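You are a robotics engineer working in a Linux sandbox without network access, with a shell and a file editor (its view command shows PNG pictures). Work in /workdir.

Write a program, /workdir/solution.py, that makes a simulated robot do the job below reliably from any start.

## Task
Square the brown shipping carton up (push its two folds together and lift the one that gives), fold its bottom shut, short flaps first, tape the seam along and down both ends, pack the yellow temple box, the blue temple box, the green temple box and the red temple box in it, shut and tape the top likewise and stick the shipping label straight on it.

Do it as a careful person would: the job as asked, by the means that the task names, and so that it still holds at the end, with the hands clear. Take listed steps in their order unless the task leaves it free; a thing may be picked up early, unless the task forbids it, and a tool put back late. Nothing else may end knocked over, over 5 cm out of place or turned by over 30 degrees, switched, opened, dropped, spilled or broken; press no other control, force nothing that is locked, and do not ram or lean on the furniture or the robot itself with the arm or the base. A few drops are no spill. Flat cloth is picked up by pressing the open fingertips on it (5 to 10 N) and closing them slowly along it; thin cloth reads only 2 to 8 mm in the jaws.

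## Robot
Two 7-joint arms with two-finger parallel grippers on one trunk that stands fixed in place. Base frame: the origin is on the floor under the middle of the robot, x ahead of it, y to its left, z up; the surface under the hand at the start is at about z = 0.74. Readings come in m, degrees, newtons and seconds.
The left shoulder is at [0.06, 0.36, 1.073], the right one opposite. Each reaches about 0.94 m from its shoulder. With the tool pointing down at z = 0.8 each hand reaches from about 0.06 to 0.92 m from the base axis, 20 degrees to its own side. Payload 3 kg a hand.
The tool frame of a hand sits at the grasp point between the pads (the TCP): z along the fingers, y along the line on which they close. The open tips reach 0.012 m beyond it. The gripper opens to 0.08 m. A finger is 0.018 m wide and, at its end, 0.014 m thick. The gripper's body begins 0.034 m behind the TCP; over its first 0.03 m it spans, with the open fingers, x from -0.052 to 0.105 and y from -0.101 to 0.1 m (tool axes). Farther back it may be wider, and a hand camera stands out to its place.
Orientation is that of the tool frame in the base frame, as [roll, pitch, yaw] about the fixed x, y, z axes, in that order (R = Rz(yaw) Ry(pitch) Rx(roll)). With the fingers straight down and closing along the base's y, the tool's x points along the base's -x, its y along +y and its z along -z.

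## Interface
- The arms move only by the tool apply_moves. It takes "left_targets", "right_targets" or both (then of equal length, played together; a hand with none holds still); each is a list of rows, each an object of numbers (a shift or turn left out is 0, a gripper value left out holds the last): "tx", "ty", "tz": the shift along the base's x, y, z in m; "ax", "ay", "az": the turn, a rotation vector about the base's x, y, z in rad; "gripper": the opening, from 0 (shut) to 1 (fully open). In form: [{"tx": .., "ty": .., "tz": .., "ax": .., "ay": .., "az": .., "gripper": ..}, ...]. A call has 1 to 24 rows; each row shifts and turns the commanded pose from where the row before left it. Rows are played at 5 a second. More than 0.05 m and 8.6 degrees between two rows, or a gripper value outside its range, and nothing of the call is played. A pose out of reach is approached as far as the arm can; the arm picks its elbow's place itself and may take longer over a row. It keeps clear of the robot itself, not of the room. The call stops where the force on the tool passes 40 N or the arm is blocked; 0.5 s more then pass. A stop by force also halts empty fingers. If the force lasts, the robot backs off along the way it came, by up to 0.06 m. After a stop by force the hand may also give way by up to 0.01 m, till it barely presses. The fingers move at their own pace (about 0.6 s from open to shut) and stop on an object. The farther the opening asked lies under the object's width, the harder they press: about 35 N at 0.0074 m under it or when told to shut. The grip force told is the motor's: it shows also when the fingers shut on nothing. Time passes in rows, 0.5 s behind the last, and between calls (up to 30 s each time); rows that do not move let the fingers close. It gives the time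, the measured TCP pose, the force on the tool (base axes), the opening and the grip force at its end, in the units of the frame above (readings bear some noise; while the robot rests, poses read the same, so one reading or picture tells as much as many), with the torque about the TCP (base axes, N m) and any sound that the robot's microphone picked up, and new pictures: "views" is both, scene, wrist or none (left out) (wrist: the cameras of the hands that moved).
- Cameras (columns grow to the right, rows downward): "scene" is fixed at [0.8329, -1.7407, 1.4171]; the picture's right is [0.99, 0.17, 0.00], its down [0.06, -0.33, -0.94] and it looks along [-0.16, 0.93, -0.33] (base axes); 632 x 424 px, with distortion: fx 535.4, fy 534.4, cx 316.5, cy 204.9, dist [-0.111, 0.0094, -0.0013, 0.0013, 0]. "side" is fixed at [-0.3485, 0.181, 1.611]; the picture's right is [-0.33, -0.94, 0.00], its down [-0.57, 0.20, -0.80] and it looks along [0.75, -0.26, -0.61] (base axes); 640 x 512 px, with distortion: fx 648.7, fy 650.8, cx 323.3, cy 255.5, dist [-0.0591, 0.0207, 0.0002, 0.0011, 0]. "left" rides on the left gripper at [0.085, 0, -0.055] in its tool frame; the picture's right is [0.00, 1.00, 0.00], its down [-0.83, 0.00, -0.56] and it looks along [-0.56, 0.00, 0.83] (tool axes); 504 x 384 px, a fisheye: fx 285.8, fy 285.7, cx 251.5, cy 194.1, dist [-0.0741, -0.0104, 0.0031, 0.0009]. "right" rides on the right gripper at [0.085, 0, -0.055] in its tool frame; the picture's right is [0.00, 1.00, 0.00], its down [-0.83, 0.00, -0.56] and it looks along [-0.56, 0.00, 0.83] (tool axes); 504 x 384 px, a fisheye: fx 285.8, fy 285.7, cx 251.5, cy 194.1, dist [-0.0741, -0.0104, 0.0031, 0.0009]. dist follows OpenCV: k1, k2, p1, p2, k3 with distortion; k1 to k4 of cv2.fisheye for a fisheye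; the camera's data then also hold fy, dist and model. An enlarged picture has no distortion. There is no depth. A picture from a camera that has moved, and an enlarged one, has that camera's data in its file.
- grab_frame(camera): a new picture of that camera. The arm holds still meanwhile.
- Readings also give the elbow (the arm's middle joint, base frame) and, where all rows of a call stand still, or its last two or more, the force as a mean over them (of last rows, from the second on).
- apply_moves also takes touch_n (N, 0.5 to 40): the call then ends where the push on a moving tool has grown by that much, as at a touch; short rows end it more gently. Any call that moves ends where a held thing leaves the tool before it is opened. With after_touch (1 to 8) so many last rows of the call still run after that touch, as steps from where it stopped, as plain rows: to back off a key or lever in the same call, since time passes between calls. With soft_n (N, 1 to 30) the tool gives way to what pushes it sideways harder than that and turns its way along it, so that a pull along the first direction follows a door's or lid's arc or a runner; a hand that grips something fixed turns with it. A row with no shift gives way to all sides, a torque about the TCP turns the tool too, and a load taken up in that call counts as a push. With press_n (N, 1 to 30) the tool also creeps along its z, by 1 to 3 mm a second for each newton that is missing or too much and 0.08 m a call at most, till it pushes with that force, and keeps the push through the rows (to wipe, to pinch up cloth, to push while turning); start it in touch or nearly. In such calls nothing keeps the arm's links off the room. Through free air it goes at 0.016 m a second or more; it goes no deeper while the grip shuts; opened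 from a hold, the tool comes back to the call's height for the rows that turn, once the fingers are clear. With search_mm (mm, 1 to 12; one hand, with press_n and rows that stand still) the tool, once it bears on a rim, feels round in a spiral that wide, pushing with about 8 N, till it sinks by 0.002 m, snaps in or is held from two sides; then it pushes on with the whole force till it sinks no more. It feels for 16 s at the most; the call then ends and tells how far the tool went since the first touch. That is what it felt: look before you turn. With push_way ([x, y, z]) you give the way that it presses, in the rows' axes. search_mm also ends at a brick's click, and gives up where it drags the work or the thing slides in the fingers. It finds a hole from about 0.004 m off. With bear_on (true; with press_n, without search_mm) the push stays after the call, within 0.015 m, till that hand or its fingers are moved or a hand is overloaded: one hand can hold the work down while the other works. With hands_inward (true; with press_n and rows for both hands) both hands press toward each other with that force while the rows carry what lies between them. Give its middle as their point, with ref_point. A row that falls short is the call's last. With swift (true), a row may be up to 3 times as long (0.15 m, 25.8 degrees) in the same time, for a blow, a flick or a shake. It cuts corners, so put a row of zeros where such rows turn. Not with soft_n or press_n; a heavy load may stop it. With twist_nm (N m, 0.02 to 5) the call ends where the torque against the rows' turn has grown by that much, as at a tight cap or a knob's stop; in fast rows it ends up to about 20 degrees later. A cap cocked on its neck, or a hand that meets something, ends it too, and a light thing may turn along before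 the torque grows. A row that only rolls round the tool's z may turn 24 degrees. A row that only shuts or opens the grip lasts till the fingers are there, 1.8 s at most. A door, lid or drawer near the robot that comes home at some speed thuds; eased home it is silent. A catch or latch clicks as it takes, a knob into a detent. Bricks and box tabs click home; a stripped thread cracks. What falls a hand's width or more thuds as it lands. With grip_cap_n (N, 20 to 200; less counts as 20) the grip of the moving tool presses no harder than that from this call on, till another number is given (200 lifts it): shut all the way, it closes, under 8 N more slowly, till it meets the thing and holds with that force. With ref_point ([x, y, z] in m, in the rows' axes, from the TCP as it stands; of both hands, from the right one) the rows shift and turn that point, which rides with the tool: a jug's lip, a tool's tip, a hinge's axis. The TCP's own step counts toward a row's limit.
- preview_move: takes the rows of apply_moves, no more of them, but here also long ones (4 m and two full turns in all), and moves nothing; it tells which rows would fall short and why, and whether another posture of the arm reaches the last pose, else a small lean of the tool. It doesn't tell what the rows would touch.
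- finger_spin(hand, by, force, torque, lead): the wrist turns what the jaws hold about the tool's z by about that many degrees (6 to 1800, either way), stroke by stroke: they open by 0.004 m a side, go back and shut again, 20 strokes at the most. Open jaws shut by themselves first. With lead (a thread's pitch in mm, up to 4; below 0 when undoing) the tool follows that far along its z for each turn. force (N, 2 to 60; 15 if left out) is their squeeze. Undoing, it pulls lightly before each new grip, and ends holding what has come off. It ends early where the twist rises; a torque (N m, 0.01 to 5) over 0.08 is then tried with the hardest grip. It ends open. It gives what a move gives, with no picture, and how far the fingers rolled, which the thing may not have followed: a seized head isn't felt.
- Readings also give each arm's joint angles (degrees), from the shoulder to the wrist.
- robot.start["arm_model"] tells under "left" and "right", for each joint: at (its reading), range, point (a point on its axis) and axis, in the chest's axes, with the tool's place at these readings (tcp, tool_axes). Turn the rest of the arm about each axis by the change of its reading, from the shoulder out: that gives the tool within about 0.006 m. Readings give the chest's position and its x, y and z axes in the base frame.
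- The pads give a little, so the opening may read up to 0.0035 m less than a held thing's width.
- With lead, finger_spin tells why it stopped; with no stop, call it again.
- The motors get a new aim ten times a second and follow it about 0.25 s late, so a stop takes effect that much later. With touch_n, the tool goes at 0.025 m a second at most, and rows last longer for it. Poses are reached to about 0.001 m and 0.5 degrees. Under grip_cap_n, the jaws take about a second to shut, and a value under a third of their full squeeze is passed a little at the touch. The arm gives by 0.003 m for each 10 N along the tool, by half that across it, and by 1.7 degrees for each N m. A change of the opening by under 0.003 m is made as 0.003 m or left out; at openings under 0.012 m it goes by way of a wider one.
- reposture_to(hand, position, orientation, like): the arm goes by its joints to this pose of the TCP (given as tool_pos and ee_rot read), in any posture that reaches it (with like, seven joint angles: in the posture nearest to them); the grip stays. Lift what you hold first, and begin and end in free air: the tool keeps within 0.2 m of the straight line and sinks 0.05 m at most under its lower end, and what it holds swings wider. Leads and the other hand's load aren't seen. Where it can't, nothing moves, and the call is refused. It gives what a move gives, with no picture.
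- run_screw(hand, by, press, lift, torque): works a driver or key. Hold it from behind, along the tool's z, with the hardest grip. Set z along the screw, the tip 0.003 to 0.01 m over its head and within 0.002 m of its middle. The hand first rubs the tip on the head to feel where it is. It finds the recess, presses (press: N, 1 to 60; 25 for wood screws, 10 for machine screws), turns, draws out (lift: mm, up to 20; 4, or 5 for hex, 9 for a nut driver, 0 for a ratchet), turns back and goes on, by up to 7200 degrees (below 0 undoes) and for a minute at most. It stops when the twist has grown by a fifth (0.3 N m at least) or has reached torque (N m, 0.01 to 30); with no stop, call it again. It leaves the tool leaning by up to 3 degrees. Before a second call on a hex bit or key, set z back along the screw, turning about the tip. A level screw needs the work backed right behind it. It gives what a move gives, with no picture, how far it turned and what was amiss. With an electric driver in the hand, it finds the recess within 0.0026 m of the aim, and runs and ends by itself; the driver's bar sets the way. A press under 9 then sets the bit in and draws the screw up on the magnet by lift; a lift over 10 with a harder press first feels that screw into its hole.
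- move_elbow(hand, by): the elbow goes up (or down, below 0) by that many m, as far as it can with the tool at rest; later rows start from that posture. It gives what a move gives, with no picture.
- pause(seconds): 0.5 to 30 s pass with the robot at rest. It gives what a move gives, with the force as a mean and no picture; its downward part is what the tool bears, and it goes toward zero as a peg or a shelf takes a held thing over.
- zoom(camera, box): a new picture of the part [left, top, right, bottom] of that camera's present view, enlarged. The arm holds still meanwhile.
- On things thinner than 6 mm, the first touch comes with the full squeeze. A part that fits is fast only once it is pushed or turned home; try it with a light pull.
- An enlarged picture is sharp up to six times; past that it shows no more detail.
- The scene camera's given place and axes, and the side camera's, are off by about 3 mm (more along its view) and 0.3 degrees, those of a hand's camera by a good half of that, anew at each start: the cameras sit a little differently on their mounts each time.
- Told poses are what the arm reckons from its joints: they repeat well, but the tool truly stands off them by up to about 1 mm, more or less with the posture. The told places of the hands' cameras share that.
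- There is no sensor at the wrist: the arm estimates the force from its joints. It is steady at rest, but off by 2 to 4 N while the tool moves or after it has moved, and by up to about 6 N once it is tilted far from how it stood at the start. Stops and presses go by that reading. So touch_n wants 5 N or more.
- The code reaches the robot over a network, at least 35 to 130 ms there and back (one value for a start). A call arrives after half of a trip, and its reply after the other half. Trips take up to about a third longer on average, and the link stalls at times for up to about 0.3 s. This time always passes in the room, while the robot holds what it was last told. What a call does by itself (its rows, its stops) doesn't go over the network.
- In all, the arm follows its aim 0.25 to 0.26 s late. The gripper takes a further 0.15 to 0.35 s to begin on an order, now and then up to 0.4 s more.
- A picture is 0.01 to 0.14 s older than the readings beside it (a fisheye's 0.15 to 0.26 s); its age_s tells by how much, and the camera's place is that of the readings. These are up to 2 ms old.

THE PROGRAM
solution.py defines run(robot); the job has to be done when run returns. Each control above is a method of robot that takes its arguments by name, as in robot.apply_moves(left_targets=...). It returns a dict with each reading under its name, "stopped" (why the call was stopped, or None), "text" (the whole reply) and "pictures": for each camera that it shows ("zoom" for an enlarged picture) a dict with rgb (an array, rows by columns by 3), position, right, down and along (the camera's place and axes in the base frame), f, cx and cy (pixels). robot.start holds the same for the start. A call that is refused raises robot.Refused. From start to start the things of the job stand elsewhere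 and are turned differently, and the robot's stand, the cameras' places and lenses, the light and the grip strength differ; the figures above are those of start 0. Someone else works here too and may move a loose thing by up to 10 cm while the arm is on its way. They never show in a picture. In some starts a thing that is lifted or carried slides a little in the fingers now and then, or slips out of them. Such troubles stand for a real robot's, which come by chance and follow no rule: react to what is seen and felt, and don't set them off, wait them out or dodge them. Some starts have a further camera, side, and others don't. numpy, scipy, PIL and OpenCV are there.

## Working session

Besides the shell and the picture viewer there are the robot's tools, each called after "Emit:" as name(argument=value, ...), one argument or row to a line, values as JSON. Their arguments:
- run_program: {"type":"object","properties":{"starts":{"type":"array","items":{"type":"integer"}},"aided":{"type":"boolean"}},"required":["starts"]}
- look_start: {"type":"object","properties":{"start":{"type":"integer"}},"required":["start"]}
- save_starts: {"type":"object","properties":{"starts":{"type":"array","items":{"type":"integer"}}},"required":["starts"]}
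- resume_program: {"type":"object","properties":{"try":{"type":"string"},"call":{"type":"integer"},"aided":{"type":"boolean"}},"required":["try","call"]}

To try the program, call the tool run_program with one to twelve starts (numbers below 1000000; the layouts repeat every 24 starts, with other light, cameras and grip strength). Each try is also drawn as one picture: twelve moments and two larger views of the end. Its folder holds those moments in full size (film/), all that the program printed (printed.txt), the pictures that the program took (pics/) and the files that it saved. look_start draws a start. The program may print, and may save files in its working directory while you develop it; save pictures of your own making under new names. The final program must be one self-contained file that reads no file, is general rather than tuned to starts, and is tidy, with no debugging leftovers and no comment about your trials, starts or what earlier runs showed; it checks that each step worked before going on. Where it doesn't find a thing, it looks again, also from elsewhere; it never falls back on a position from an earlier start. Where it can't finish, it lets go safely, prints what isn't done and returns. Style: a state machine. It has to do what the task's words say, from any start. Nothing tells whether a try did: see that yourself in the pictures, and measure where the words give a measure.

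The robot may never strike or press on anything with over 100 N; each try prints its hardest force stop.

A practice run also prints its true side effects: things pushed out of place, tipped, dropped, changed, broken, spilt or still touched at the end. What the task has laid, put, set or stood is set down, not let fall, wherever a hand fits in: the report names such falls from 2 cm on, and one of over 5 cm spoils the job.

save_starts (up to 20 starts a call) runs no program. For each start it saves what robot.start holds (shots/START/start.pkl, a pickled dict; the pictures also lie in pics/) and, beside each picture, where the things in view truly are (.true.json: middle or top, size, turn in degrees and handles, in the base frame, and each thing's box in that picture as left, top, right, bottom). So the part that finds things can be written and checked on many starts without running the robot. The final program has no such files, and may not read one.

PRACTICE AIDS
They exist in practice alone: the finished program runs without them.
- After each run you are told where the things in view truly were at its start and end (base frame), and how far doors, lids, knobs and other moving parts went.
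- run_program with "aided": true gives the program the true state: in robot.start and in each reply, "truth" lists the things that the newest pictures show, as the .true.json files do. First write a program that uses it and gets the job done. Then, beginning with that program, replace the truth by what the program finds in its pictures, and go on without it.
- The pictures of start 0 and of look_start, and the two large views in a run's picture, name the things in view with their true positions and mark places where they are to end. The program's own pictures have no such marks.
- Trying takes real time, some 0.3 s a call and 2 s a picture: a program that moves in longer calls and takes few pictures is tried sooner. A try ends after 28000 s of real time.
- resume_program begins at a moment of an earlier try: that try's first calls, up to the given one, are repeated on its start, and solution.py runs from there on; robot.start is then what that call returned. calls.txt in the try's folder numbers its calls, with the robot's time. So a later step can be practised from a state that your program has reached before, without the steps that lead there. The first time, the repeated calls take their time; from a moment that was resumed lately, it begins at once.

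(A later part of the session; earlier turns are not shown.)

```bash
cd /workdir; cat src/30_vision.py
```

```text
# ---------------------------------------------------------------- vision

FINGER_ROW, BODY_ROW = 252, 360    # the hand's own fingers and its body show below these rows

# A colour is a range of hues and a saturation, in logarithmic chroma against the robot's white.
COLOURS = {"brown": (36, 70, 0.40), "yellow": (71, 100, 0.90), "green": (130, 175, 0.62),
           "blue": (195, 240, 0.58), "red": (-2, 22, 0.85), "orange": (22, 74, 1.02)}


def white_of(picture):
    """The colour of the hand's white body, which fills the bottom of its camera's picture."""
    return np.median(picture["rgb"][-12:-2, 200:300].reshape(-1, 3), axis=0)


class Shot:
    """A picture of a hand camera, with the solids that may hide things in it."""

    def __init__(self, picture, white, hiding=(), last_row=FINGER_ROW):
        self.picture, self.white, self.hiding, self.last_row = picture, white, list(hiding), last_row
        self.pose = Pose(picture["position"], np.column_stack([picture[k] for k in ("right", "down", "along")]))

    def colours_at(self, points):
        """The picture at a grid of points in space, and where it shows them."""
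        cam, c = self.picture, self.pose.local(points)
        radius = np.hypot(c[..., 0], c[..., 1]) + 1e-12
        angle = np.arctan2(radius, c[..., 2])
        scale = angle * np.polyval([*cam["dist"][::-1], 1], angle ** 2) / radius
        u = (cam["cx"] + cam["f"] * scale * c[..., 0]).astype(np.float32)
        v = (cam["cy"] + cam["fy"] * scale * c[..., 1]).astype(np.float32)
        rgb = cv2.GaussianBlur(cam["rgb"].astype(np.float32), (0, 0), 0.7)
        shown = ((u > 1) & (u < rgb.shape[1] - 2) & (v > 1) & (v < self.last_row)
                 & (np.hypot(u - cam["cx"], v - cam["cy"]) < 0.505 * rgb.shape[1]))
        return cv2.remap(rgb, u, v, cv2.INTER_LINEAR), shown


class Patch:
    """Part of a shot, resampled at a grid of points in space."""

    def __init__(self, shot, points):
        self.points = points
        rgb, self.shown = shot.colours_at(points)
        level = np.log((rgb + 4) / (shot.white + 4))
        self.warm, self.yellowish = level[..., 0] - level[..., 1], level[..., 1] - level[..., 2]
        self.hue = np.degrees(np.arctan2(self.yellowish, self.warm))
        self.saturation = np.hypot(self.warm, self.yellowish)
        self.light = (rgb / shot.white).max(axis=-1)

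    def evidence(self, colour):
        """From 1 where the colour shows to -1 where it does not; 0 where that can't be told."""
        low, high, full = COLOURS[colour]
        fits = np.abs(wrap(self.hue - (low + high) / 2)) < (high - low) / 2
        weight = np.clip(4 * self.saturation / full - 2, -1, 1)
        weight = np.where(fits, weight * (self.saturation < 1.8 * full), np.where(weight < 0, -1.0, -0.5))
        return (weight * np.clip(self.light / 0.08 - 1, 0, 1) * self.shown).astype(np.float32)

    def blobs(self, mask):
        """The pixels of each connected part of a mask, largest first."""
        mask = cv2.morphologyEx(mask.astype(np.uint8), cv2.MORPH_OPEN, np.ones((2, 2), np.uint8))
        count, labels, stats, _ = cv2.connectedComponentsWithStats(mask)
        return [labels == i for i in sorted(range(1, count), key=lambda i: -stats[i, cv2.CC_STAT_AREA])[:8]]


class Plan(Patch):
    """A shot laid onto a level plane around a place."""
    CELL = 0.002

    def __init__(self, shot, middle, half):
        steps = np.arange(-half, half, self.CELL)
        x, y = np.meshgrid(steps, steps)
        super().__init__(shot, middle + np.dstack([x, y, 0 * x]))

    def rectangles(self, mask):
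        """For each blob: its middle, its long side's bearing, its length and its width."""
        for blob in self.blobs(mask):
            middle, size, angle = cv2.minAreaRect(self.points[blob][:, :2].astype(np.float32))
            yield np.array(middle), angle + 90 * (size[1] > size[0]), max(size), min(size)


class View(Patch):
    """A shot as a pinhole camera would take it that is aimed at a ball in space."""
    SIZE = 560

    def __init__(self, shot, middle, radius, rim=0.0):
        along = unit(middle - shot.pose.p)
        right = unit(np.cross(shot.pose.R[:, 1], along))
        self.pose = Pose(shot.pose.p, np.column_stack([right, np.cross(along, right), along]))
        self.focal = self.SIZE / 2 / np.tan(np.arcsin(min(radius / np.linalg.norm(middle - shot.pose.p), 0.85)))
        self.enlarged = self.focal / shot.picture["f"]
        self.zoom = shot.picture["f"] / np.linalg.norm(middle - shot.pose.p)      # camera pixels in a metre
        self.blur = max(1.5, rim * self.zoom)      # an outline can't be told within so many of them
        steps = (np.arange(self.SIZE) - self.SIZE / 2) / self.focal
        x, y = np.meshgrid(steps, steps)
        super().__init__(shot, self.pose(np.dstack([x, y, 1 + 0 * x])))
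        self.shown &= self.outline(shot.hiding) == 0

    def outline(self, shapes):
        """The mask of convex shapes, each given by its points."""
        mask = np.zeros((self.SIZE, self.SIZE), np.uint8)
        for points in shapes:
            c = self.pose.local(points)
            if c[:, 2].max() > 0.02:
                pixels = c[:, :2] / np.maximum(c[:, 2:], 0.02) * self.focal + self.SIZE / 2
                cv2.fillConvexPoly(mask, cv2.convexHull(np.round(pixels * 16).astype(np.int32)), 1, shift=4)
        return mask

    def filled(self, weight, shapes):
        """Evidence with the white sticker inside a thing's coloured rim counted as the thing."""
        inside = self.outline(shapes) > 0
        parts = [b & inside for b in self.blobs(weight > 0.3) if (b & inside).sum() > 0.4 * b.sum()]
        if not parts:
            return weight
        core = hull_of(parts)
        paper = np.percentile(self.light[core], 95)
        white = cv2.morphologyEx(((self.light > 0.8 * paper) & (self.saturation < 0.2)).astype(np.uint8),
                                 cv2.MORPH_CLOSE, self.brush(2))
        stickers = [b for b in self.blobs(white) if (b & core).sum() > 0.35 * b.sum() and (b & inside).sum() > 0.97 * b.sum()]
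        whole = hull_of(parts + [cv2.dilate(b.astype(np.uint8), self.brush(0.003 * self.zoom)) > 0 for b in stickers])
        return np.where((cv2.erode(whole.astype(np.uint8), self.brush(0.5)) > 0) & self.shown, np.float32(1), weight)

    def brush(self, radius):
        """A disc with a radius in the camera's own pixels."""
        return cv2.getStructuringElement(cv2.MORPH_ELLIPSE, (2 * int(radius * self.enlarged + 0.5) + 1,) * 2)


def hull_of(masks):
    hull = np.zeros(masks[0].shape, np.uint8)
    cv2.fillConvexPoly(hull, cv2.convexHull(cv2.findNonZero(np.any(masks, axis=0).astype(np.uint8))), 1)
    return hull > 0


def cover(sights, shapes):
    """How much evidence the shapes' outline covers in the sights: pairs of a view and its evidence."""
    masks = [view.outline(shapes) for view, _ in sights]
    return sum(cv2.mean(weight, mask)[0] * cv2.countNonZero(mask) for (_, weight), mask in zip(sights, masks))


def fit(sights, model, guess, spread, pull=0.0, rounds=22):
    """The numbers for which the model's outline covers the most evidence; `pull` holds each number
    to its guess. It also gives how well the outline's two sides agree with the evidence, from -1 to 1."""
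    guess, spread = np.array(guess, float), np.array(spread, float)

    def gain(step):
        return cover(sights, model(guess + step * spread)) - np.sum(pull * step ** 2)

    random = np.random.default_rng(0)
    n = len(guess)
    mean, cov, best = np.zeros(n), np.eye(n), (gain(np.zeros(n)), np.zeros(n))
    for _ in range(rounds + 2 * n):
        steps = random.multivariate_normal(mean, cov, 16 + 4 * n)
        gains = np.array([gain(step) for step in steps])
        elite = steps[np.argsort(-gains)[:len(steps) // 4]]
        cov = 0.5 * cov + 0.5 * (elite - mean).T @ (elite - mean) / len(elite)
        mean = elite.mean(axis=0)
        best = max(best, (gains.max(), elite[0]), key=lambda pair: pair[0])
    numbers = guess + best[1] * spread
    return numbers, agreement(sights, model(numbers))


def agreement(sights, shapes):
    """The lesser of how well a band inside and one outside the outline's blur fit the evidence."""
    inner, outer, pixels = [], [], 0
    for view, weight in sights:
        mask, near, far = view.outline(shapes), view.brush(view.blur), view.brush(view.blur + 3)
        inner.append(weight[(cv2.erode(mask, near) > cv2.erode(mask, far)) & view.shown])
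        outer.append(-weight[(cv2.dilate(mask, near) < cv2.dilate(mask, far)) & view.shown])
        pixels += min(len(inner[-1]), len(outer[-1])) / view.enlarged ** 2
    return min(np.concatenate(inner).mean(), np.concatenate(outer).mean()) if pixels > 150 else -1.0


def carton_sights(shots, middle, radius):
    views = [View(shot, middle, radius, BOARD) for shot in shots]      # the board's cut edges are dark
    return [(view, view.evidence("brown")) for view in views]


def find_flat_carton(shot, near):
    plan = Plan(shot, vec(*near[:2], TABLE_Z + 0.006), 0.6)
    for middle, angle, length, width in plan.rectangles(plan.evidence("brown") > 0.3):
        if length > 0.3 and width > 0.18:
            yaw = bearing(middle) - 45 + wrap(angle - bearing(middle) + 45, 180)
            guess = on_table(*middle, yaw)
            sights = carton_sights([shot], guess.p, 0.3)
            found, score = fit(sights, lambda q: corners_of(lying_carton(on_table(*q), 2)),
                               (*guess(-SHORT / 2, 0, 0)[:2], yaw), (0.02, 0.02, 5))
            if score > 0.45:
                return on_table(*found)
    return None


def find_table(shot, carton):
    """A pose on the table's front edge, before the flat carton, with x along the edge."""
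    plan = Plan(shot, carton(0.085, -0.1, 0), 0.4)
    place = carton.local(plan.points)
    plain = plan.shown & (plan.saturation < 0.25) & (plan.light > 0.15)
    tint = cv2.GaussianBlur(plan.warm - plan.yellowish, (0, 0), 1.5)
    beside = plain & (np.abs(place[..., 1]) < 0.05) & (np.abs(np.abs(place[..., 0] - 0.085) - 0.23) < 0.02)
    if not beside.any():
        return None
    weight = np.where(np.abs(tint - np.median(tint[beside])) < 0.08, 1, -1)
    use = plain & (np.abs(place[..., 0] - 0.085) < 0.33) & (place[..., 1] < 0.05)
    points, weight, best = plan.points[use] - carton.p, weight[use], (0, 0, 0)
    for yaw in carton.yaw + np.arange(-25, 25, 0.5):
        depth = points @ rot(Z, yaw)[:, 1]
        order = np.argsort(-depth)
        total = np.cumsum(weight[order])
        best = max(best, (total.max(), yaw, depth[order[total.argmax()]]))
    count, yaw, depth = best
    return on_table(*carton.p[:2], yaw).at(0, depth, 0) if count > 1500 and depth < -0.05 else None


def find_label(shot, near, reach, height, yaw):
    """The white label at a height over the table, with its x within 90 degrees of yaw."""
    plan = Plan(shot, vec(*near[:2], TABLE_Z + height), reach)
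    for level in (0.8, 0.68, 0.92, 0.56):
        white = ((plan.light > level) & (plan.saturation < 0.18) & plan.shown).astype(np.uint8)
        for middle, angle, length, width in plan.rectangles(cv2.morphologyEx(white, cv2.MORPH_CLOSE, np.ones((3, 3)))):
            if abs(length - LABEL[0]) > 0.02 or not -0.012 < width - LABEL[1] < 0.03:
                continue
            guess = on_table(*middle, yaw + wrap(angle - yaw, 180), height)
            view = View(shot, guess.p, 0.11)
            weight = np.clip((view.light - level) / 0.12, -1, 1)
            weight = (np.where(view.saturation < 0.2, weight, -1) * view.shown).astype(np.float32)
            weight[view.outline([guess((CORNERS - 0.5) * LABEL * 0.85)]) > 0] = 1
            found, score = fit([(view, weight)], lambda q: [on_table(*q, height)((CORNERS - 0.5) * LABEL)],
                               (*middle, guess.yaw), (0.006, 0.006, 4), rounds=14)
            if score > 0.45:
                return on_table(*found, height)
    return None


def label_sights(shot, carton):
    """Before the carton's top, the label is what has no colour."""
    top = carton.pose.at(0, 0, carton.top)
    view = View(shot, top(0, 0, 0.02), 0.16)
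    view.shown &= view.outline([top((CORNERS - 0.5) * (LONG, SHORT, 0))]) > 0
    return [(view, -np.maximum(view.evidence("brown"), view.evidence("orange")))]


def bare_length(shots, carton):
    """How much of the tape's way over the carton shows no tape, which is more saturated than the board."""
    y, way = np.meshgrid(np.arange(-0.06, 0.061, 0.002), np.arange(-0.155, 0.156, 0.01))
    points = carton.pose(np.dstack([np.clip(way, -END, END), y, carton.top - np.maximum(np.abs(way) - END, 0)]))
    taped = np.zeros(len(way), bool)
    for shot in shots:
        patch = Patch(shot, points)
        middle, sides = (np.median(patch.saturation[:, part], axis=1) for part in (np.abs(y[0]) < 0.013, np.abs(y[0]) > 0.037))
        facing = (np.abs(way[:, 0]) < END) | (way[:, 0] * carton.pose.local(shot.pose.p)[0] > 0)
        taped |= facing & (middle > sides + 0.15)
    return 0.01 * np.sum(~taped)


def find_box(shot, colour, near, reach, postures=BOX_POSTURES):
    """The box of this colour on the table, as a block, on whichever face it rests. The search
    starts from each patch of the colour, and from the pose `near`."""
    plan, results = Plan(shot, near(0, 0, 0.03), reach), []
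    rims = cv2.dilate((plan.evidence(colour) > 0.2).astype(np.uint8), np.ones((3, 3), np.uint8))
    guesses = [on_table(*middle, angle) for middle, angle, length, width in plan.rectangles(rims)
               if 0.05 < length < 0.22 and 0.02 < width < 0.12]
    if rims.any() and all(np.linalg.norm(guess.p - near.p) > 0.02 for guess in guesses):
        guesses.append(near)
    for guess in guesses:
        view = View(shot, guess(0, 0, 0.02), 0.12)
        sights = [(view, view.filled(view.evidence(colour), [box_block(guess, BOX + 0.02).corners()]))]
        for size in postures:
            found, score = fit(sights, lambda q: [box_block(on_table(*q), size).corners()],
                               (*guess.p[:2], guess.yaw), (0.012, 0.012, 12), pull=30, rounds=12)
            block = box_block(on_table(*found), size)
            away = np.linalg.norm(block.pose.p - near.p)
            if score > 0.55 and view.shown[view.outline([block.corners()]) > 0].mean() > (0.6 if away < 0.012 else 0.85):
                results.append((score + 0.04 * (size is BOX) - 0.5 * away, block))
    return max(results, key=lambda result: result[0])[1] if results else None


def gun_sights(shot, gun):
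    view = View(shot, gun(0.07, 0, 0), 0.18)
    return [(view, np.maximum(view.evidence("red"), view.evidence("orange")))]


def find_gun(shot, near, reach):
    plan = Plan(shot, vec(*near[:2], TABLE_Z + 0.04), reach)
    mask = np.maximum(plan.evidence("red"), plan.evidence("orange")) > 0.3
    for blob in plan.blobs(cv2.dilate(mask.astype(np.uint8), np.ones((7, 7), np.uint8))):
        blob &= mask
        orange, red = blob & (plan.hue > 45), blob & (plan.hue < 22)
        if min(orange.sum(), red.sum()) * plan.CELL ** 2 < 0.001:
            continue
        roll = plan.points[orange].mean(axis=0)
        away = plan.points[red] - roll
        handle = away[np.linalg.norm(away, axis=1) > 0.08]
        if len(handle) < 50:
            continue
        guess = on_table(*roll[:2], bearing(-handle.mean(axis=0)) - 12, GUN_HEIGHT).at(-0.13, -0.027, 0)
        found, score = fit(gun_sights(shot, guess), lambda q: gun_shapes(on_table(*q, GUN_HEIGHT)),
                           (*guess.p[:2], guess.yaw), (0.015, 0.015, 6))
        if score > 0.4:
            return on_table(*found, GUN_HEIGHT)
    return None
```

```bash
cd /workdir; cat src/10_geometry.py src/20_models.py src/40_arms.py; sed -n 1,130p src/50_job.py
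```

```text
"""Erect, tape, pack, seal and label a shipping carton with two arms.

The job is a state machine (class Job). Everything is found with the hand cameras, by fitting
the outlines of simple solid models to the colours in the pictures. Units: m, degrees, N.
"""
import collections
import contextlib
import functools
import itertools
import re

import cv2
import numpy as np
from scipy.spatial.transform import Rotation

TABLE_Z = 0.74
SHOULDER = {"left": np.array([0.06, 0.36, 1.073]), "right": np.array([0.06, -0.36, 1.073])}
OTHER = {"left": "right", "right": "left"}


class Trouble(Exception):
    """A step did not go as it should."""


# ---------------------------------------------------------------- geometry

X, Y, Z = EYE = np.eye(3)


def vec(*values):
    return np.array(values, float)


def unit(v):
    return v / np.linalg.norm(v)


def sin(degrees):
    return np.sin(np.radians(degrees))


def cos(degrees):
    return np.cos(np.radians(degrees))


def bearing(v):
    return np.degrees(np.arctan2(v[1], v[0]))


def wrap(angle, period=360):
    return (angle + period / 2) % period - period / 2


def rot(axis, degrees):
    k = np.array([[0, -axis[2], axis[1]], [axis[2], 0, -axis[0]], [-axis[1], axis[0], 0]])
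    return EYE + sin(degrees) * k + (1 - cos(degrees)) * k @ k


def aim(yaw, pitch=0, roll=0):
    """Tool axes: fingers down, leaning by pitch toward yaw and by roll to the left of it.
    The hand camera is on the side away from yaw."""
    return rot(Z, yaw) @ rot(Y, -pitch) @ rot(X, roll) @ np.diag([-1.0, 1.0, -1.0])


class Pose:
    """A place and an orientation. Called with local coordinates, it gives the parent's."""

    def __init__(self, p=(0, 0, 0), R=EYE):
        self.p, self.R = np.array(p, float), R

    def __call__(self, *point):
        return np.asarray(point if len(point) == 3 else point[0], float) @ self.R.T + self.p

    def __matmul__(self, inner):
        return Pose(self(inner.p), self.R @ inner.R)

    def local(self, points):
        return (np.asarray(points) - self.p) @ self.R

    def inverse(self):
        return Pose(-self.p @ self.R, self.R.T)

    def at(self, x, y, z, R=EYE, point=(0, 0, 0)):
        """The pose with the local axes R whose own `point` lies at the local place x, y, z."""
        return self @ Pose(vec(x, y, z) - R @ point, R)

    def moved(self, shift):
        return Pose(self.p + shift, self.R)

    @property
    def yaw(self):
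        return bearing(self.R[:, 0])


def on_table(x, y, yaw, height=0.0):
    return Pose((x, y, TABLE_Z + height), rot(Z, yaw))


def turn_between(a, b):
    return Rotation.from_matrix(b.R @ a.R.T).as_rotvec()


def between(a, b, share):
    return Pose(a.p + share * (b.p - a.p), Rotation.from_rotvec(share * turn_between(a, b)).as_matrix() @ a.R)


CORNERS = np.array(list(itertools.product((0, 1), repeat=3)))


class Block:
    """A cuboid from low to high in the axes of a pose."""

    def __init__(self, pose, low, high):
        self.pose, self.low, self.high = pose, np.array(low, float), np.array(high, float)

    def corners(self):
        return self.pose(self.low + CORNERS * (self.high - self.low))

    def distance(self, points):
        """Signed distance of the nearest of the points; below 0 is inside."""
        p = self.pose.local(points)
        d = np.maximum(self.low - p, p - self.high)
        return (np.linalg.norm(np.maximum(d, 0), axis=1) + np.minimum(d.max(axis=1), 0)).min()

    def skin(self, spacing=0.012):
        counts = np.ceil((self.high - self.low) / spacing).astype(int) + 1
        grid = np.array(list(itertools.product(*[np.linspace(0, 1, n) for n in counts])))
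        return self.pose(self.low + grid[((grid == 0) | (grid == 1)).any(axis=1)] * (self.high - self.low))


def cylinder(pose, x, y, radius, half):
    return pose([(x + radius * cos(a), y + radius * sin(a), z) for a in range(0, 360, 15) for z in (-half, half)])


# ---------------------------------------------------------------- models

TIP = vec(0, 0, 0.012)             # the end of the fingers, in tool axes
HEEL = vec(0.009, 0, 0.012)        # its edge on the camera's side
TOE = vec(-0.009, 0, 0.012)        # its other edge
FINGER = 0.0135                    # a fingertip's thickness
CAMERA = vec(0.085, 0, -0.055)
STROKE = 0.08


def hand_blocks(pose, opening):
    blocks = [Block(pose, (-0.03, -0.101, -0.107), (0.03, 0.101, -0.035)),
              Block(pose, (-0.052, -0.03, -0.081), (-0.03, 0.03, -0.044)),
              Block(pose, (0.03, -0.015, -0.083), (0.112, 0.015, -0.048)),
              Block(pose, (-0.045, -0.045, -0.26), (0.045, 0.045, -0.107))]
    for side in (pose, pose.at(0, 0, 0, rot(Z, 180))):
        blocks += [Block(side, (-0.009, opening / 2, -0.012), (0.009, opening / 2 + FINGER, 0.012)),
                   Block(side, (-0.009, opening / 2, -0.035), (0.009, opening / 2 + 0.026, -0.012))]
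    return blocks


@functools.cache
def hand_skin(opening):
    return np.vstack([block.skin() for block in hand_blocks(Pose(), opening)])


def slack(hand, pose):
    """How much farther the arm could stretch toward this pose of its tool."""
    flange = pose(0, 0, -0.207) - SHOULDER[hand]
    along = flange @ pose.R[:, 2]
    return 0.70 - np.hypot(along, np.sqrt(max(flange @ flange - along ** 2, 0)) - 0.088)


def wrist_spin(pose):
    """How far the right hand, fingers down, is turned from the middle of its wrist's range."""
    return wrap(bearing(-pose.R[:, 0]) - bearing(pose.p - SHOULDER["right"]) - 45)


def within_reach(hand, pose, margin=0.015):
    """The pose, drawn toward the shoulder as far as the arm needs it."""
    return pose.moved(unit((SHOULDER[hand] - pose.p) * (1, 1, 0)) * max(margin - slack(hand, pose), 0))


def looking_at(target, distance, R):
    """The tool pose with the axes R whose camera has the target amid its free view."""
    return Pose(target - R @ (CAMERA + distance * vec(-sin(20), 0, cos(20))), R)


def clearance(points, obstacles):
    return min(block.distance(points) for block in obstacles)


# The carton's axes: x along the seam to the right, y away from the robot, z up.
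LONG, SHORT = 0.240, 0.170         # inside
WALL, FLAP, BOARD = 0.101, 0.086, 0.0035
INSET = 0.004                      # the short flaps' creases lie this far inside the long ones'
AXIS = 0.075                       # the carton is turned over about an axis this far from its bottom


def tube(pose, shear=90, upper=(0, 0, 0, 0), lower=(0, 0, 0, 0)):
    """The carton's boards around a pose in the middle of its walls. The flaps' angles count
    inward from straight and are listed for the near, right, far and left wall."""
    a, b = X * LONG / 2, vec(cos(shear), sin(shear), 0) * SHORT / 2
    ring = [-a - b, a - b, a + b, -a + b]
    boards = []
    for i in range(4):
        start, side = ring[i], ring[(i + 1) % 4] - ring[i]
        wall = pose.at(*start, rot(Z, bearing(side)))
        length, half = np.linalg.norm(side), WALL / 2 - INSET * (i % 2)
        boards.append(Block(wall, (0, -BOARD, -half), (length, 0, half)))
        for sign, fold in ((1, upper[i]), (-1, lower[i])):
            crease = wall.at(0, -BOARD / 2, sign * half, rot(X, 90 - sign * (90 + fold)))
            boards.append(Block(crease, (0.002, -BOARD / 2, 0), (length - 0.002, BOARD / 2, FLAP)))
    return boards


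def lying_carton(pose, shear):
    """The carton on its long wall, whose middle is the pose, with the bottom flaps to the robot."""
    return tube(pose.at(SHORT / 2 * cos(shear), 0, BOARD + SHORT / 2 * sin(shear), rot(X, 90)), shear)


class Carton:
    """The standing carton: on its top flaps with the bottom up, or upright on its shut bottom."""

    def __init__(self, pose, upright, shear=90, flaps=(0, 0, 0, 0)):
        self.pose, self.upright, self.shear, self.flaps = pose, upright, shear, np.array(flaps, float)
        self.waist = WALL / 2 + (BOARD / 2 if upright else FLAP)
        self.crease = self.waist + WALL / 2
        self.top = self.crease + BOARD / 2

    def folded(self, flap, angle):
        return Carton(self.pose, self.upright, self.shear, np.where(np.arange(4) == flap, angle, self.flaps))

    def boards(self):
        return tube(self.pose.at(0, 0, self.waist), self.shear, self.flaps, [90 * self.upright] * 4)


def flap_grips(pose, shear, lift=0.0, offset=0.0):
    """Both hands at the rims of the short flaps of a carton that stands bottom up."""
    across = vec(cos(shear), sin(shear), 0)
    half = vec(LONG / 2 + BOARD / 2 * sin(shear), -BOARD / 2 * cos(shear), 0) - 0.01 * across
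    middle = Z * (WALL + 2 * FLAP - INSET - 0.005 + lift) - offset * across
    return pose.at(*(middle - half), aim(shear - 180, -19)), pose.at(*(middle + half), aim(shear, 10))


BOX = vec(0.116, 0.042, 0.034)
BOX_POSTURES = (BOX, BOX[[0, 2, 1]])
PACKING_PITCH = -7                 # leaning so, the hand fits the carton and its wrist clears the flaps
PACKING_ORDER = ("yellow", "blue", "green", "red")


def box_block(pose, size=BOX):
    return Block(pose, size * (-0.5, -0.5, 0), size * (0.5, 0.5, 1))


def box_grip(block, end=0, offset=0.007, pitch=PACKING_PITCH):
    return block.pose.at(0, 0, 0, rot(Z, end)).at(offset, 0, block.high[2] - 0.006, aim(0, pitch))


# The tape gun's axes: x along the handle toward the head, z up as it lies; from the handle's middle.
GUN_HEIGHT = 0.029
ROLLER, ROLLER_RADIUS = vec(0.235, -0.0325, 0), 0.012
GUN_MIDDLE = vec(0.094, 0.018, 0)
GUN_PIVOT = vec(0.16, 0.03, 0)     # it turns about this point when its handle is pushed sideways
GUN_GRIP = Pose((0.045, 0, 0.004), aim(180, -29))    # here the handle's end bears on the hand's body
ROLLER_BITE = 0.0033               # pressed this far, the arm's give bears on the roller with 6 N or more
END = LONG / 2 + BOARD             # the seam's ends


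def gun_shapes(pose):
    return [Block(pose, (-0.06, -0.011, -0.016), (0.065, 0.011, 0.016)).corners(),
            cylinder(pose, 0.130, 0.027, 0.0535, 0.024)]


def gun_red_shapes(pose):
    """The rounded handle and the face of the roll's hub."""
    rounding = [(0.0619 + 0.0077 * cos(t), side * (0.0032 + 0.0077 * cos(t)), 0.0051 + 0.0077 * sin(t))
                for t in (0, 30, 60, 90) for side in (-1, 1)]
    return [pose(rounding + [(-0.06, y, z) for _, y, z in rounding]),
            cylinder(pose.at(0, 0, 0.0229), 0.1315, 0.0268, 0.0364, 0)]


def gun_blocks(pose):
    return [Block(pose, (-0.06, -0.011, -0.03), (0.08, 0.011, 0.016)),
            Block(pose, (0.075, -0.045, -0.03), (0.25, 0.081, 0.028))]


LABEL = vec(0.114, 0.076, 0.0)
FEEDER_TOP = 0.075


def feeder_blocks(label):
    """The feeder and the label on it. The label's x runs along it, away from the free end."""
    return [Block(label, (-0.035, -0.06, -FEEDER_TOP), (0.085, 0.06, 0.002)),
            Block(label, -LABEL / 2 - Z * 0.004, LABEL / 2 + Z * 0.002)]


def pinching(label, x, z):
    """The right hand with one fingertip over the other, x from a label's free end and z above it."""
    return label.at(x - LABEL[0] / 2, 0, z, rot(Z, -90) @ aim(0, 0, 45) @ rot(Z, 180), TIP)


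def corners_of(blocks):
    return [block.corners() for block in blocks]


# ---------------------------------------------------------------- the arms

class Arms:
    """The robot's controls, by poses instead of rows."""

    def __init__(self, robot):
        self.robot, self.now, self.sounds = robot, dict(robot.start), ""
        self.target = {hand: self.pose(hand) for hand in SHOULDER}
        self.white = {hand: white_of(robot.start["pictures"][hand]) for hand in SHOULDER}

    def call(self, control, **arguments):
        try:
            reply = getattr(self.robot, control)(**arguments)
        except self.robot.Refused as refusal:
            raise Trouble(f"the robot refused {control}: {refusal}") from None
        self.now.update(reply)
        self.sounds += f" {reply.get('heard') or ''}"
        return reply

    def pose(self, hand):
        R = Rotation.from_euler("xyz", self.now[hand + "_ee_rot"], degrees=True).as_matrix()
        return Pose(self.now[hand + "_tool_pos"], R)

    def force(self, hand):
        return np.array(self.now[hand + "_ft_force"])

    def opening(self, hand):
        return self.now[hand + "_width"]

    def joints(self, hand):
        return self.now[hand + "_joint angles"]

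    def holds_board(self, hand):
        return 0.0015 < self.opening(hand) < 0.009

    def listen(self):
        """What the microphone picked up since it was last asked."""
        sounds, self.sounds = self.sounds, ""
        return sounds

    def move(self, step=0.04, turn=7.0, rest=0, jaws=None, left=None, right=None, leeway=0.003, **options):
        """Lead the hands through their poses, both in step, by at most `step` and `turn` a row.
        `jaws` gives openings to take on the way, `leeway` how far a row may be out of reach.
        True if a touch that was asked for ended it."""
        paths = {hand: path if isinstance(path, list) else [path]
                 for hand, path in (("left", left), ("right", right)) if path is not None}
        rows, at = {hand: [] for hand in paths}, dict(self.target)
        for i in range(max(map(len, paths.values()))):
            goals = {hand: path[min(i, len(path) - 1)] for hand, path in paths.items()}
            legs = {hand: np.r_[goal.p - at[hand].p, turn_between(at[hand], goal)] for hand, goal in goals.items()}
            count = int(max(max(np.linalg.norm(leg[:3]) / step, np.degrees(np.linalg.norm(leg[3:])) / turn)
                            for leg in legs.values()) * 0.9999) + 1
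            for hand, leg in legs.items():
                row = dict(zip(("tx", "ty", "tz", "ax", "ay", "az"), map(float, leg / count)))
                rows[hand] += [dict(row) for _ in range(count)]
            at.update(goals)
        for hand in paths:
            rows[hand] += [{"tx": 0.0} for _ in range(rest)]
            if jaws and hand in jaws:
                rows[hand][0]["gripper"] = float(np.clip(jaws[hand] / STROKE, 0, 1))
        total, misses = len(next(iter(rows.values()))), []
        for first in range(0, total, 24):
            reply = self.call("apply_moves", **{f"{h}_targets": rows[h][first:first + 24] for h in rows}, **options)
            misses += [max(float(metres), float(degrees) * 0.001) for metres, degrees in
                       re.findall(r"short by ([\d.]+) m and ([\d.]+) degrees", reply["text"])]
            if reply["stopped"] or max(misses, default=0) > leeway:
                self.settle(*paths)
                if "touch_n" in options and "changed" in (reply["stopped"] or ""):
                    return True
                raise Trouble(reply["stopped"] or "a pose is out of reach")
        self.target = at
        if misses:
            self.settle(*paths)
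        return False

    def settle(self, *hands):
        """Go on from where the hands truly are."""
        self.target.update({hand: self.pose(hand) for hand in hands})

    def fly(self, **arguments):
        """A move that ends in free air."""
        self.move(leeway=0.03, **arguments)
        self.settle(*[hand for hand in SHOULDER if arguments.get(hand) is not None
                      and np.linalg.norm(self.pose(hand).p - self.target[hand].p) > 0.003])

    def grip(self, **openings):
        """Set the jaws, and wait till they are there."""
        self.call("apply_moves", **{f"{hand}_targets": [{"gripper": float(np.clip(opening / STROKE, 0, 1))}]
                                    for hand, opening in openings.items()})

    def reposture(self, hand, pose, like, halvings=2):
        """Go by the joints to a pose; where the robot finds no way, by way of a pose halfway."""
        angles = Rotation.from_matrix(pose.R).as_euler("xyz", degrees=True)
        try:
            reply = self.call("reposture_to", hand=hand, position=pose.p.tolist(), orientation=angles.tolist(),
                              like=[float(angle) for angle in like])
        except Trouble:
            if not halvings:
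                raise
            halfway = between(self.pose(hand), pose, 0.5).moved(Z * 0.03)
            self.reposture(hand, halfway, np.add(self.joints(hand), like) / 2, halvings - 1)
            return self.reposture(hand, pose, like, halvings - 1)
        self.settle(hand)
        if reply["stopped"]:
            raise Trouble(reply["stopped"])
        self.target[hand] = pose

    def shot(self, hand, last_row=FINGER_ROW):
        picture = self.call("grab_frame", camera=hand)["pictures"][hand]
        other = self.pose(OTHER[hand])
        hiding = [Block(b.pose, b.low - 0.008, b.high + 0.008).corners()
                  for b in hand_blocks(other, self.opening(OTHER[hand]))]
        joints = (other(0, 0, -0.2), np.array(self.now[OTHER[hand] + "_elbow"]))
        hiding.append(np.vstack([joint + (CORNERS - 0.5) * 0.17 for joint in joints]))
        return Shot(picture, self.white[hand], hiding, last_row)


# ---------------------------------------------------------------- the job

STEPS = ("square the carton", "fold its bottom", "tape its bottom", "pack the boxes", "fold its top", "tape its top",
         "put the tape gun back", "stick the label on straight")
PARKED = {"left": Pose((0.30, 0.26, 1.14), aim(-45)), "right": Pose((0.50, -0.50, 1.12), aim(20))}
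PARKED_POSTURE = {"left": (23, -57, 0, 155, 0, 82, -22), "right": (-17, -17, 0, 130, 0, 67, -38)}
OVERVIEW = {"left": Pose((0.39, 0.03, 1.10), aim(-45)), "right": Pose((0.62, -0.36, 1.19), aim(45, -5))}
NEAR, RIGHT, FAR, LEFT = range(4)
UNBENT = (0.3, 0.3, 0.3, 0.3)                   # how far flaps that were never folded may lean
SHUT = (1, 0, 1, 0)                             # and how far those that are held or taped shut
TAKING_GUN = (10, 66, -35, 65, 75, 48, 95)      # a posture of the right arm


def ramp(x, start, end):
    return float(np.clip((x - start) / (end - start), 0, 1))


def require(condition, complaint):
    if not condition:
        raise Trouble(complaint)


class Job:
    """Each state is a method that does one step, checks it and names the next state."""

    def __init__(self, robot):
        self.arms, self.to_do = Arms(robot), list(STEPS)
        self.table = self.flat = self.carton = self.label = self.gun = None
        self.gun_home = self.gun_place = None
        self.shear, self.boxes, self.held, self.slot, self.roomy = 2, {}, None, 0.0, True
        self.grip, self.since_rip, self.taped, self.strips = None, [], False, 0
        self.bite = self.idle = self.depth = 0.0
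        self.rim_press = 0.0025
        self.clamped = self.label_held = False

    def done(self, step):
        self.to_do = [other for other in self.to_do if other != step]

    def park(self, *hands):
        """Bring hands that are in free air to rest beside the work, with the elbows up."""
        for hand in hands:
            self.arms.reposture(hand, PARKED[hand], PARKED_POSTURE[hand])

    # ---- looking

    def obstacles(self, but=None):
        """The loose things on the table, the feeder and the stand of the packing leaflet."""
        stand = self.table.at(self.table.local(SHOULDER["left"])[0] + 0.66, 0.338, 0, rot(X, -16))
        return ([block for colour, block in self.boxes.items() if colour != but]
                + feeder_blocks(self.label) + gun_blocks(self.gun) + [Block(stand, (0, 0, 0), (0.55, 0.1, 0.37))])

    def survey(self):
        """Find the flat carton, the table's edge, the tape gun, the label and the boxes."""
        arms, boxes = self.arms, {}
        flat = table = gun = label = None
        for dx, dy in ((0, 0), (0.06, -0.06), (-0.06, -0.04), (0.0, 0.08)):
            arms.fly(right=OVERVIEW["right"].moved((dx, dy, 0)), left=OVERVIEW["left"].moved((dx, dy / 2, 0)), rest=1)
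            right, left = arms.shot("right"), arms.shot("left")
            flat = flat or find_flat_carton(right, right.pose.p)
            if flat is None:
                continue
            table = table or find_table(right, flat)
            gun = gun or find_gun(right, flat(0.42, 0, 0), 0.35)
            for shot in (left, right):
                label = label or find_label(shot, flat(-0.25, 0.2, 0), 0.3, FEEDER_TOP, flat.yaw + 90)
                for colour in PACKING_ORDER:
                    boxes[colour] = boxes.get(colour) or find_box(shot, colour, flat.at(-0.2, 0, 0), 0.38, postures=[BOX])
            if table and gun and label and all(boxes.values()):
                self.flat, self.table, self.label, self.boxes = flat, table, label, boxes
                self.gun = self.gun_home = gun
                return "open_tube"
        raise Trouble("not all the things of the job can be seen")

    def review_boxes(self):
        """Someone may have moved a box meanwhile; the left hand looks at them again."""
        self.arms.fly(left=OVERVIEW["left"], rest=1)
        shot = self.arms.shot("left")
        self.boxes = {colour: find_box(shot, colour, block.pose, 0.18, postures=[BOX]) or block
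                      for colour, block in self.boxes.items()}

    def take_viewpoints(self, middle):
        """Both hands look at a point: the right one from the front, the left one from the left."""
        yaw = self.table.yaw
        self.arms.fly(right=looking_at(middle, 0.42, aim(yaw + 80, 5)),
                      left=looking_at(middle, 0.46, aim(yaw, 25)), rest=1)
        return [self.arms.shot(hand) for hand in SHOULDER]

    def see_lying(self, shots, spread=0.012):
        sights = carton_sights(shots, self.flat(0.08, 0, 0.03), 0.29)
        found, score = fit(sights, lambda q: corners_of(lying_carton(on_table(*q[:3]), abs(q[3]))),
                           (*self.flat.p[:2], self.flat.yaw, self.shear), (spread, spread, 3, 2 + self.shear / 3))
        require(score > 0.5, "the lying carton is not where it was")
        self.flat, self.shear = on_table(*found[:3]), abs(found[3]) if abs(found[3]) > 4.5 else 2

    def see_carton(self, shots=None, spread=0.012, shear=1.0, flaps=(3, 3, 3, 3), doubt=False):
        """Measure the standing carton, starting from what is expected of it. In doubt, its long
        flaps may stand quite otherwise."""
        old = self.carton
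        shots = shots or self.take_viewpoints(old.pose(0, 0, old.crease - 0.02))

        def carton(q):
            return Carton(on_table(*q[:3]), old.upright, q[3], q[4:])

        sights = carton_sights(shots, old.pose(0, 0, old.waist + 0.02), 0.25 + spread)
        for flap in (NEAR, FAR) * doubt:
            old.flaps[flap] = max((0, 10, 20, 30, 40, 50, 90), key=lambda angle: cover(
                sights, corners_of(old.folded(flap, angle).boards())) - 4 * abs(angle - old.flaps[flap]))
        for widen in (1, 3):
            found, score = fit(sights, lambda q: corners_of(carton(q).boards()),
                               (*old.pose.p[:2], old.pose.yaw, old.shear, *old.flaps),
                               (spread * widen, spread * widen, 3 * widen, shear, *flaps),
                               pull=vec(0, 0, 0, 40, 40, 40, 40, 40))
            if score > 0.5:
                self.carton = carton(found)
                return self.carton
        raise Trouble("the standing carton is not where it was")

    # ---- erecting the carton

    def squeeze_poses(self, y, shear, give=0.0):
        """Both hands at the folds of the lying carton while it is opened to a shear. Late in the
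        stroke the left fold is lifted too, so that the rising wall clears the left hand."""
        late = ramp(shear, 35, 70)
        tilt = 9.5 * late
        left = self.flat.at(LONG * (0.5 - cos(tilt)) - 0.001, y, LONG * sin(tilt) + 0.005,
                            aim(0, 28 * late), TOE - Z * 0.004)
        right = self.flat.at(LONG / 2 + SHORT * cos(shear - tilt) + BOARD * sin(shear) + give, y,
                             BOARD + SHORT * sin(shear - tilt),
                             aim(0, 16 - 14 * late, 6 - 6 * late), HEEL - Z * 0.0055)
        return left, right
```

```bash
cd /workdir; ls runs/083_start106 runs/083_start106/pics | head -20; ls runs/083_start106/pics | tail -60 | grep png | tr '\n' ' '; echo; head -3 runs/083_start106/calls.txt | cut -c1-300; cat dev/mos.py; cat dev/ld.py
```

```text
runs/083_start106:
calls.txt
film
film.png
pics
printed.txt
solution.py

runs/083_start106/pics:
000_left.json
000_left.png
000_right.json
000_right.png
000_scene.json
000_scene.png
000_side.json
000_side.png
002_right.json
002_right.png
003_left.json
350_right.png 352_right.png 354_right.png 357_right.png 359_right.png 361_right.png 364_right.png 366_right.png 368_right.png 370_right.png 372_right.png 374_right.png 378_right.png 380_right.png 382_right.png 384_right.png 386_right.png 388_right.png 391_right.png 393_right.png 396_right.png 398_right.png 400_right.png 402_right.png 405_right.png 407_right.png 409_right.png 411_right.png 413_right.png 415_right.png 
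1 2.2 s apply_moves
2 2.3 s grab_frame
3 2.4 s grab_frame
import sys, cv2, numpy as np
def mos(files, out, cols=3, w=632):
    ims=[]
    for f in files:
        im=cv2.imread(f)
        if im is None: im=np.zeros((100,100,3),np.uint8)
        s=w/im.shape[1]
        im=cv2.resize(im,None,fx=s,fy=s,interpolation=cv2.INTER_AREA if s<1 else cv2.INTER_CUBIC)
        cv2.putText(im,'/'.join(f.split('/')[-3:]),(3,14),0,0.45,(0,255,255),1)
        ims.append(im)
    h=max(i.shape[0] for i in ims)
    rows=(len(ims)+cols-1)//cols
    M=np.zeros((rows*h,cols*w+2,3),np.uint8)
    for k,i in enumerate(ims):
        M[(k//cols)*h:(k//cols)*h+i.shape[0],(k%cols)*w:(k%cols)*w+i.shape[1]]=i
    cv2.imwrite(out,M)
if __name__=='__main__':
    mos(sys.argv[4:],sys.argv[1],int(sys.argv[2]),int(sys.argv[3]))
"load the built sources without the dev tail; helpers to load pictures and states"
import glob,json,pickle,sys,os
sys.path.insert(0,'/workdir/dev')
exec(''.join(open(f).read() for f in sorted(glob.glob('/workdir/src/[1-9]*.py'))))
np.set_printoptions(precision=3,suppress=True,linewidth=200)
def loadpic(f):
    d=json.load(open(f[:-4]+'.json')); d['rgb']=cv2.imread(f)[:,:,::-1].copy(); return d
def loadshot(f,last_row=FINGER_ROW):
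    run=os.path.dirname(f); cam=f[:-4].split('_')[-1]; st=sorted(glob.glob(run+'/../st_*.pkl'))[0]
    return Shot(loadpic(f),pickle.load(open(st,'rb'))[3]['white'][cam],[],last_row)
def thaw(x):
    if isinstance(x,tuple) and len(x)==3 and isinstance(x[0],str) and x[0]=='obj':
        o=object.__new__(globals()[x[1]]); o.__dict__.update(thaw(x[2])); return o
    return {k:thaw(v) for k,v in x.items()} if isinstance(x,dict) else [thaw(v) for v in x] if isinstance(x,list) else x
def loadjob(pat):
    n,state,d,ad=pickle.load(open(sorted(glob.glob(pat))[-1],'rb')); j=object.__new__(Job); j.__dict__.update(thaw(d))
    j.arms=object.__new__(Arms); j.arms.__dict__.update(thaw(ad)); return j
```

```bash
cd /workdir; P=runs/083_start106/pics; ls $P | grep png | awk -F_ '$1>225 && $1<330' | tr '\n' ' '; echo; P2=runs/083_start111/pics; ls $P2 | grep png | awk -F_ '$1>225 && $1<380' | tr '\n' ' '; echo; P3=runs/083_start113/pics; ls $P3 | grep png | awk -F_ '$1>225' | tr '\n' ' '
```

```text
234_left.png 235_right.png 240_right.png 242_right.png 244_right.png 252_right.png 268_right.png 270_right.png 273_right.png 281_right.png 283_right.png 285_right.png 293_right.png 309_right.png 311_right.png 313_right.png 315_right.png 318_right.png 320_right.png 323_right.png 325_right.png 327_right.png 329_right.png 
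230_left.png 231_right.png 236_right.png 238_right.png 240_right.png 248_right.png 264_right.png 266_right.png 268_right.png 276_right.png 292_right.png 294_right.png 296_right.png 310_right.png 312_right.png 314_right.png 322_right.png 338_right.png 340_right.png 342_right.png 344_right.png 346_right.png 348_right.png 351_right.png 354_right.png 356_right.png 358_right.png 360_right.png 362_right.png 365_right.png 367_right.png 369_right.png 371_right.png 373_right.png 376_right.png 379_right.png 
231_left.png 232_right.png 237_right.png 239_right.png 242_right.png 251_right.png 267_right.png 269_right.png 272_right.png 279_right.png 295_right.png 297_right.png 299_right.png 305_right.png 307_right.png 310_right.png 314_right.png 317_right.png 320_right.png 324_right.png 326_right.png 329_right.png 334_right.png 336_right.png 339_right.png 344_right.png 346_right.png 349_right.png 353_right.png 355_right.png 359_right.png 363_right.png 365_right.png 368_right.png 372_right.png 375_right.png 378_right.png 
```

```bash
cd /workdir; P=runs/083_start106/pics; P2=runs/083_start111/pics; P3=runs/083_start113/pics; python3 dev/mos.py /tmp/m.png 4 440 $P/283_right.png $P/285_right.png $P/293_right.png $P/309_right.png $P2/296_right.png $P2/314_right.png $P2/322_right.png $P2/338_right.png $P3/297_right.png $P3/299_right.png $P3/307_right.png $P3/310_right.png
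```

```text
(no output)
```

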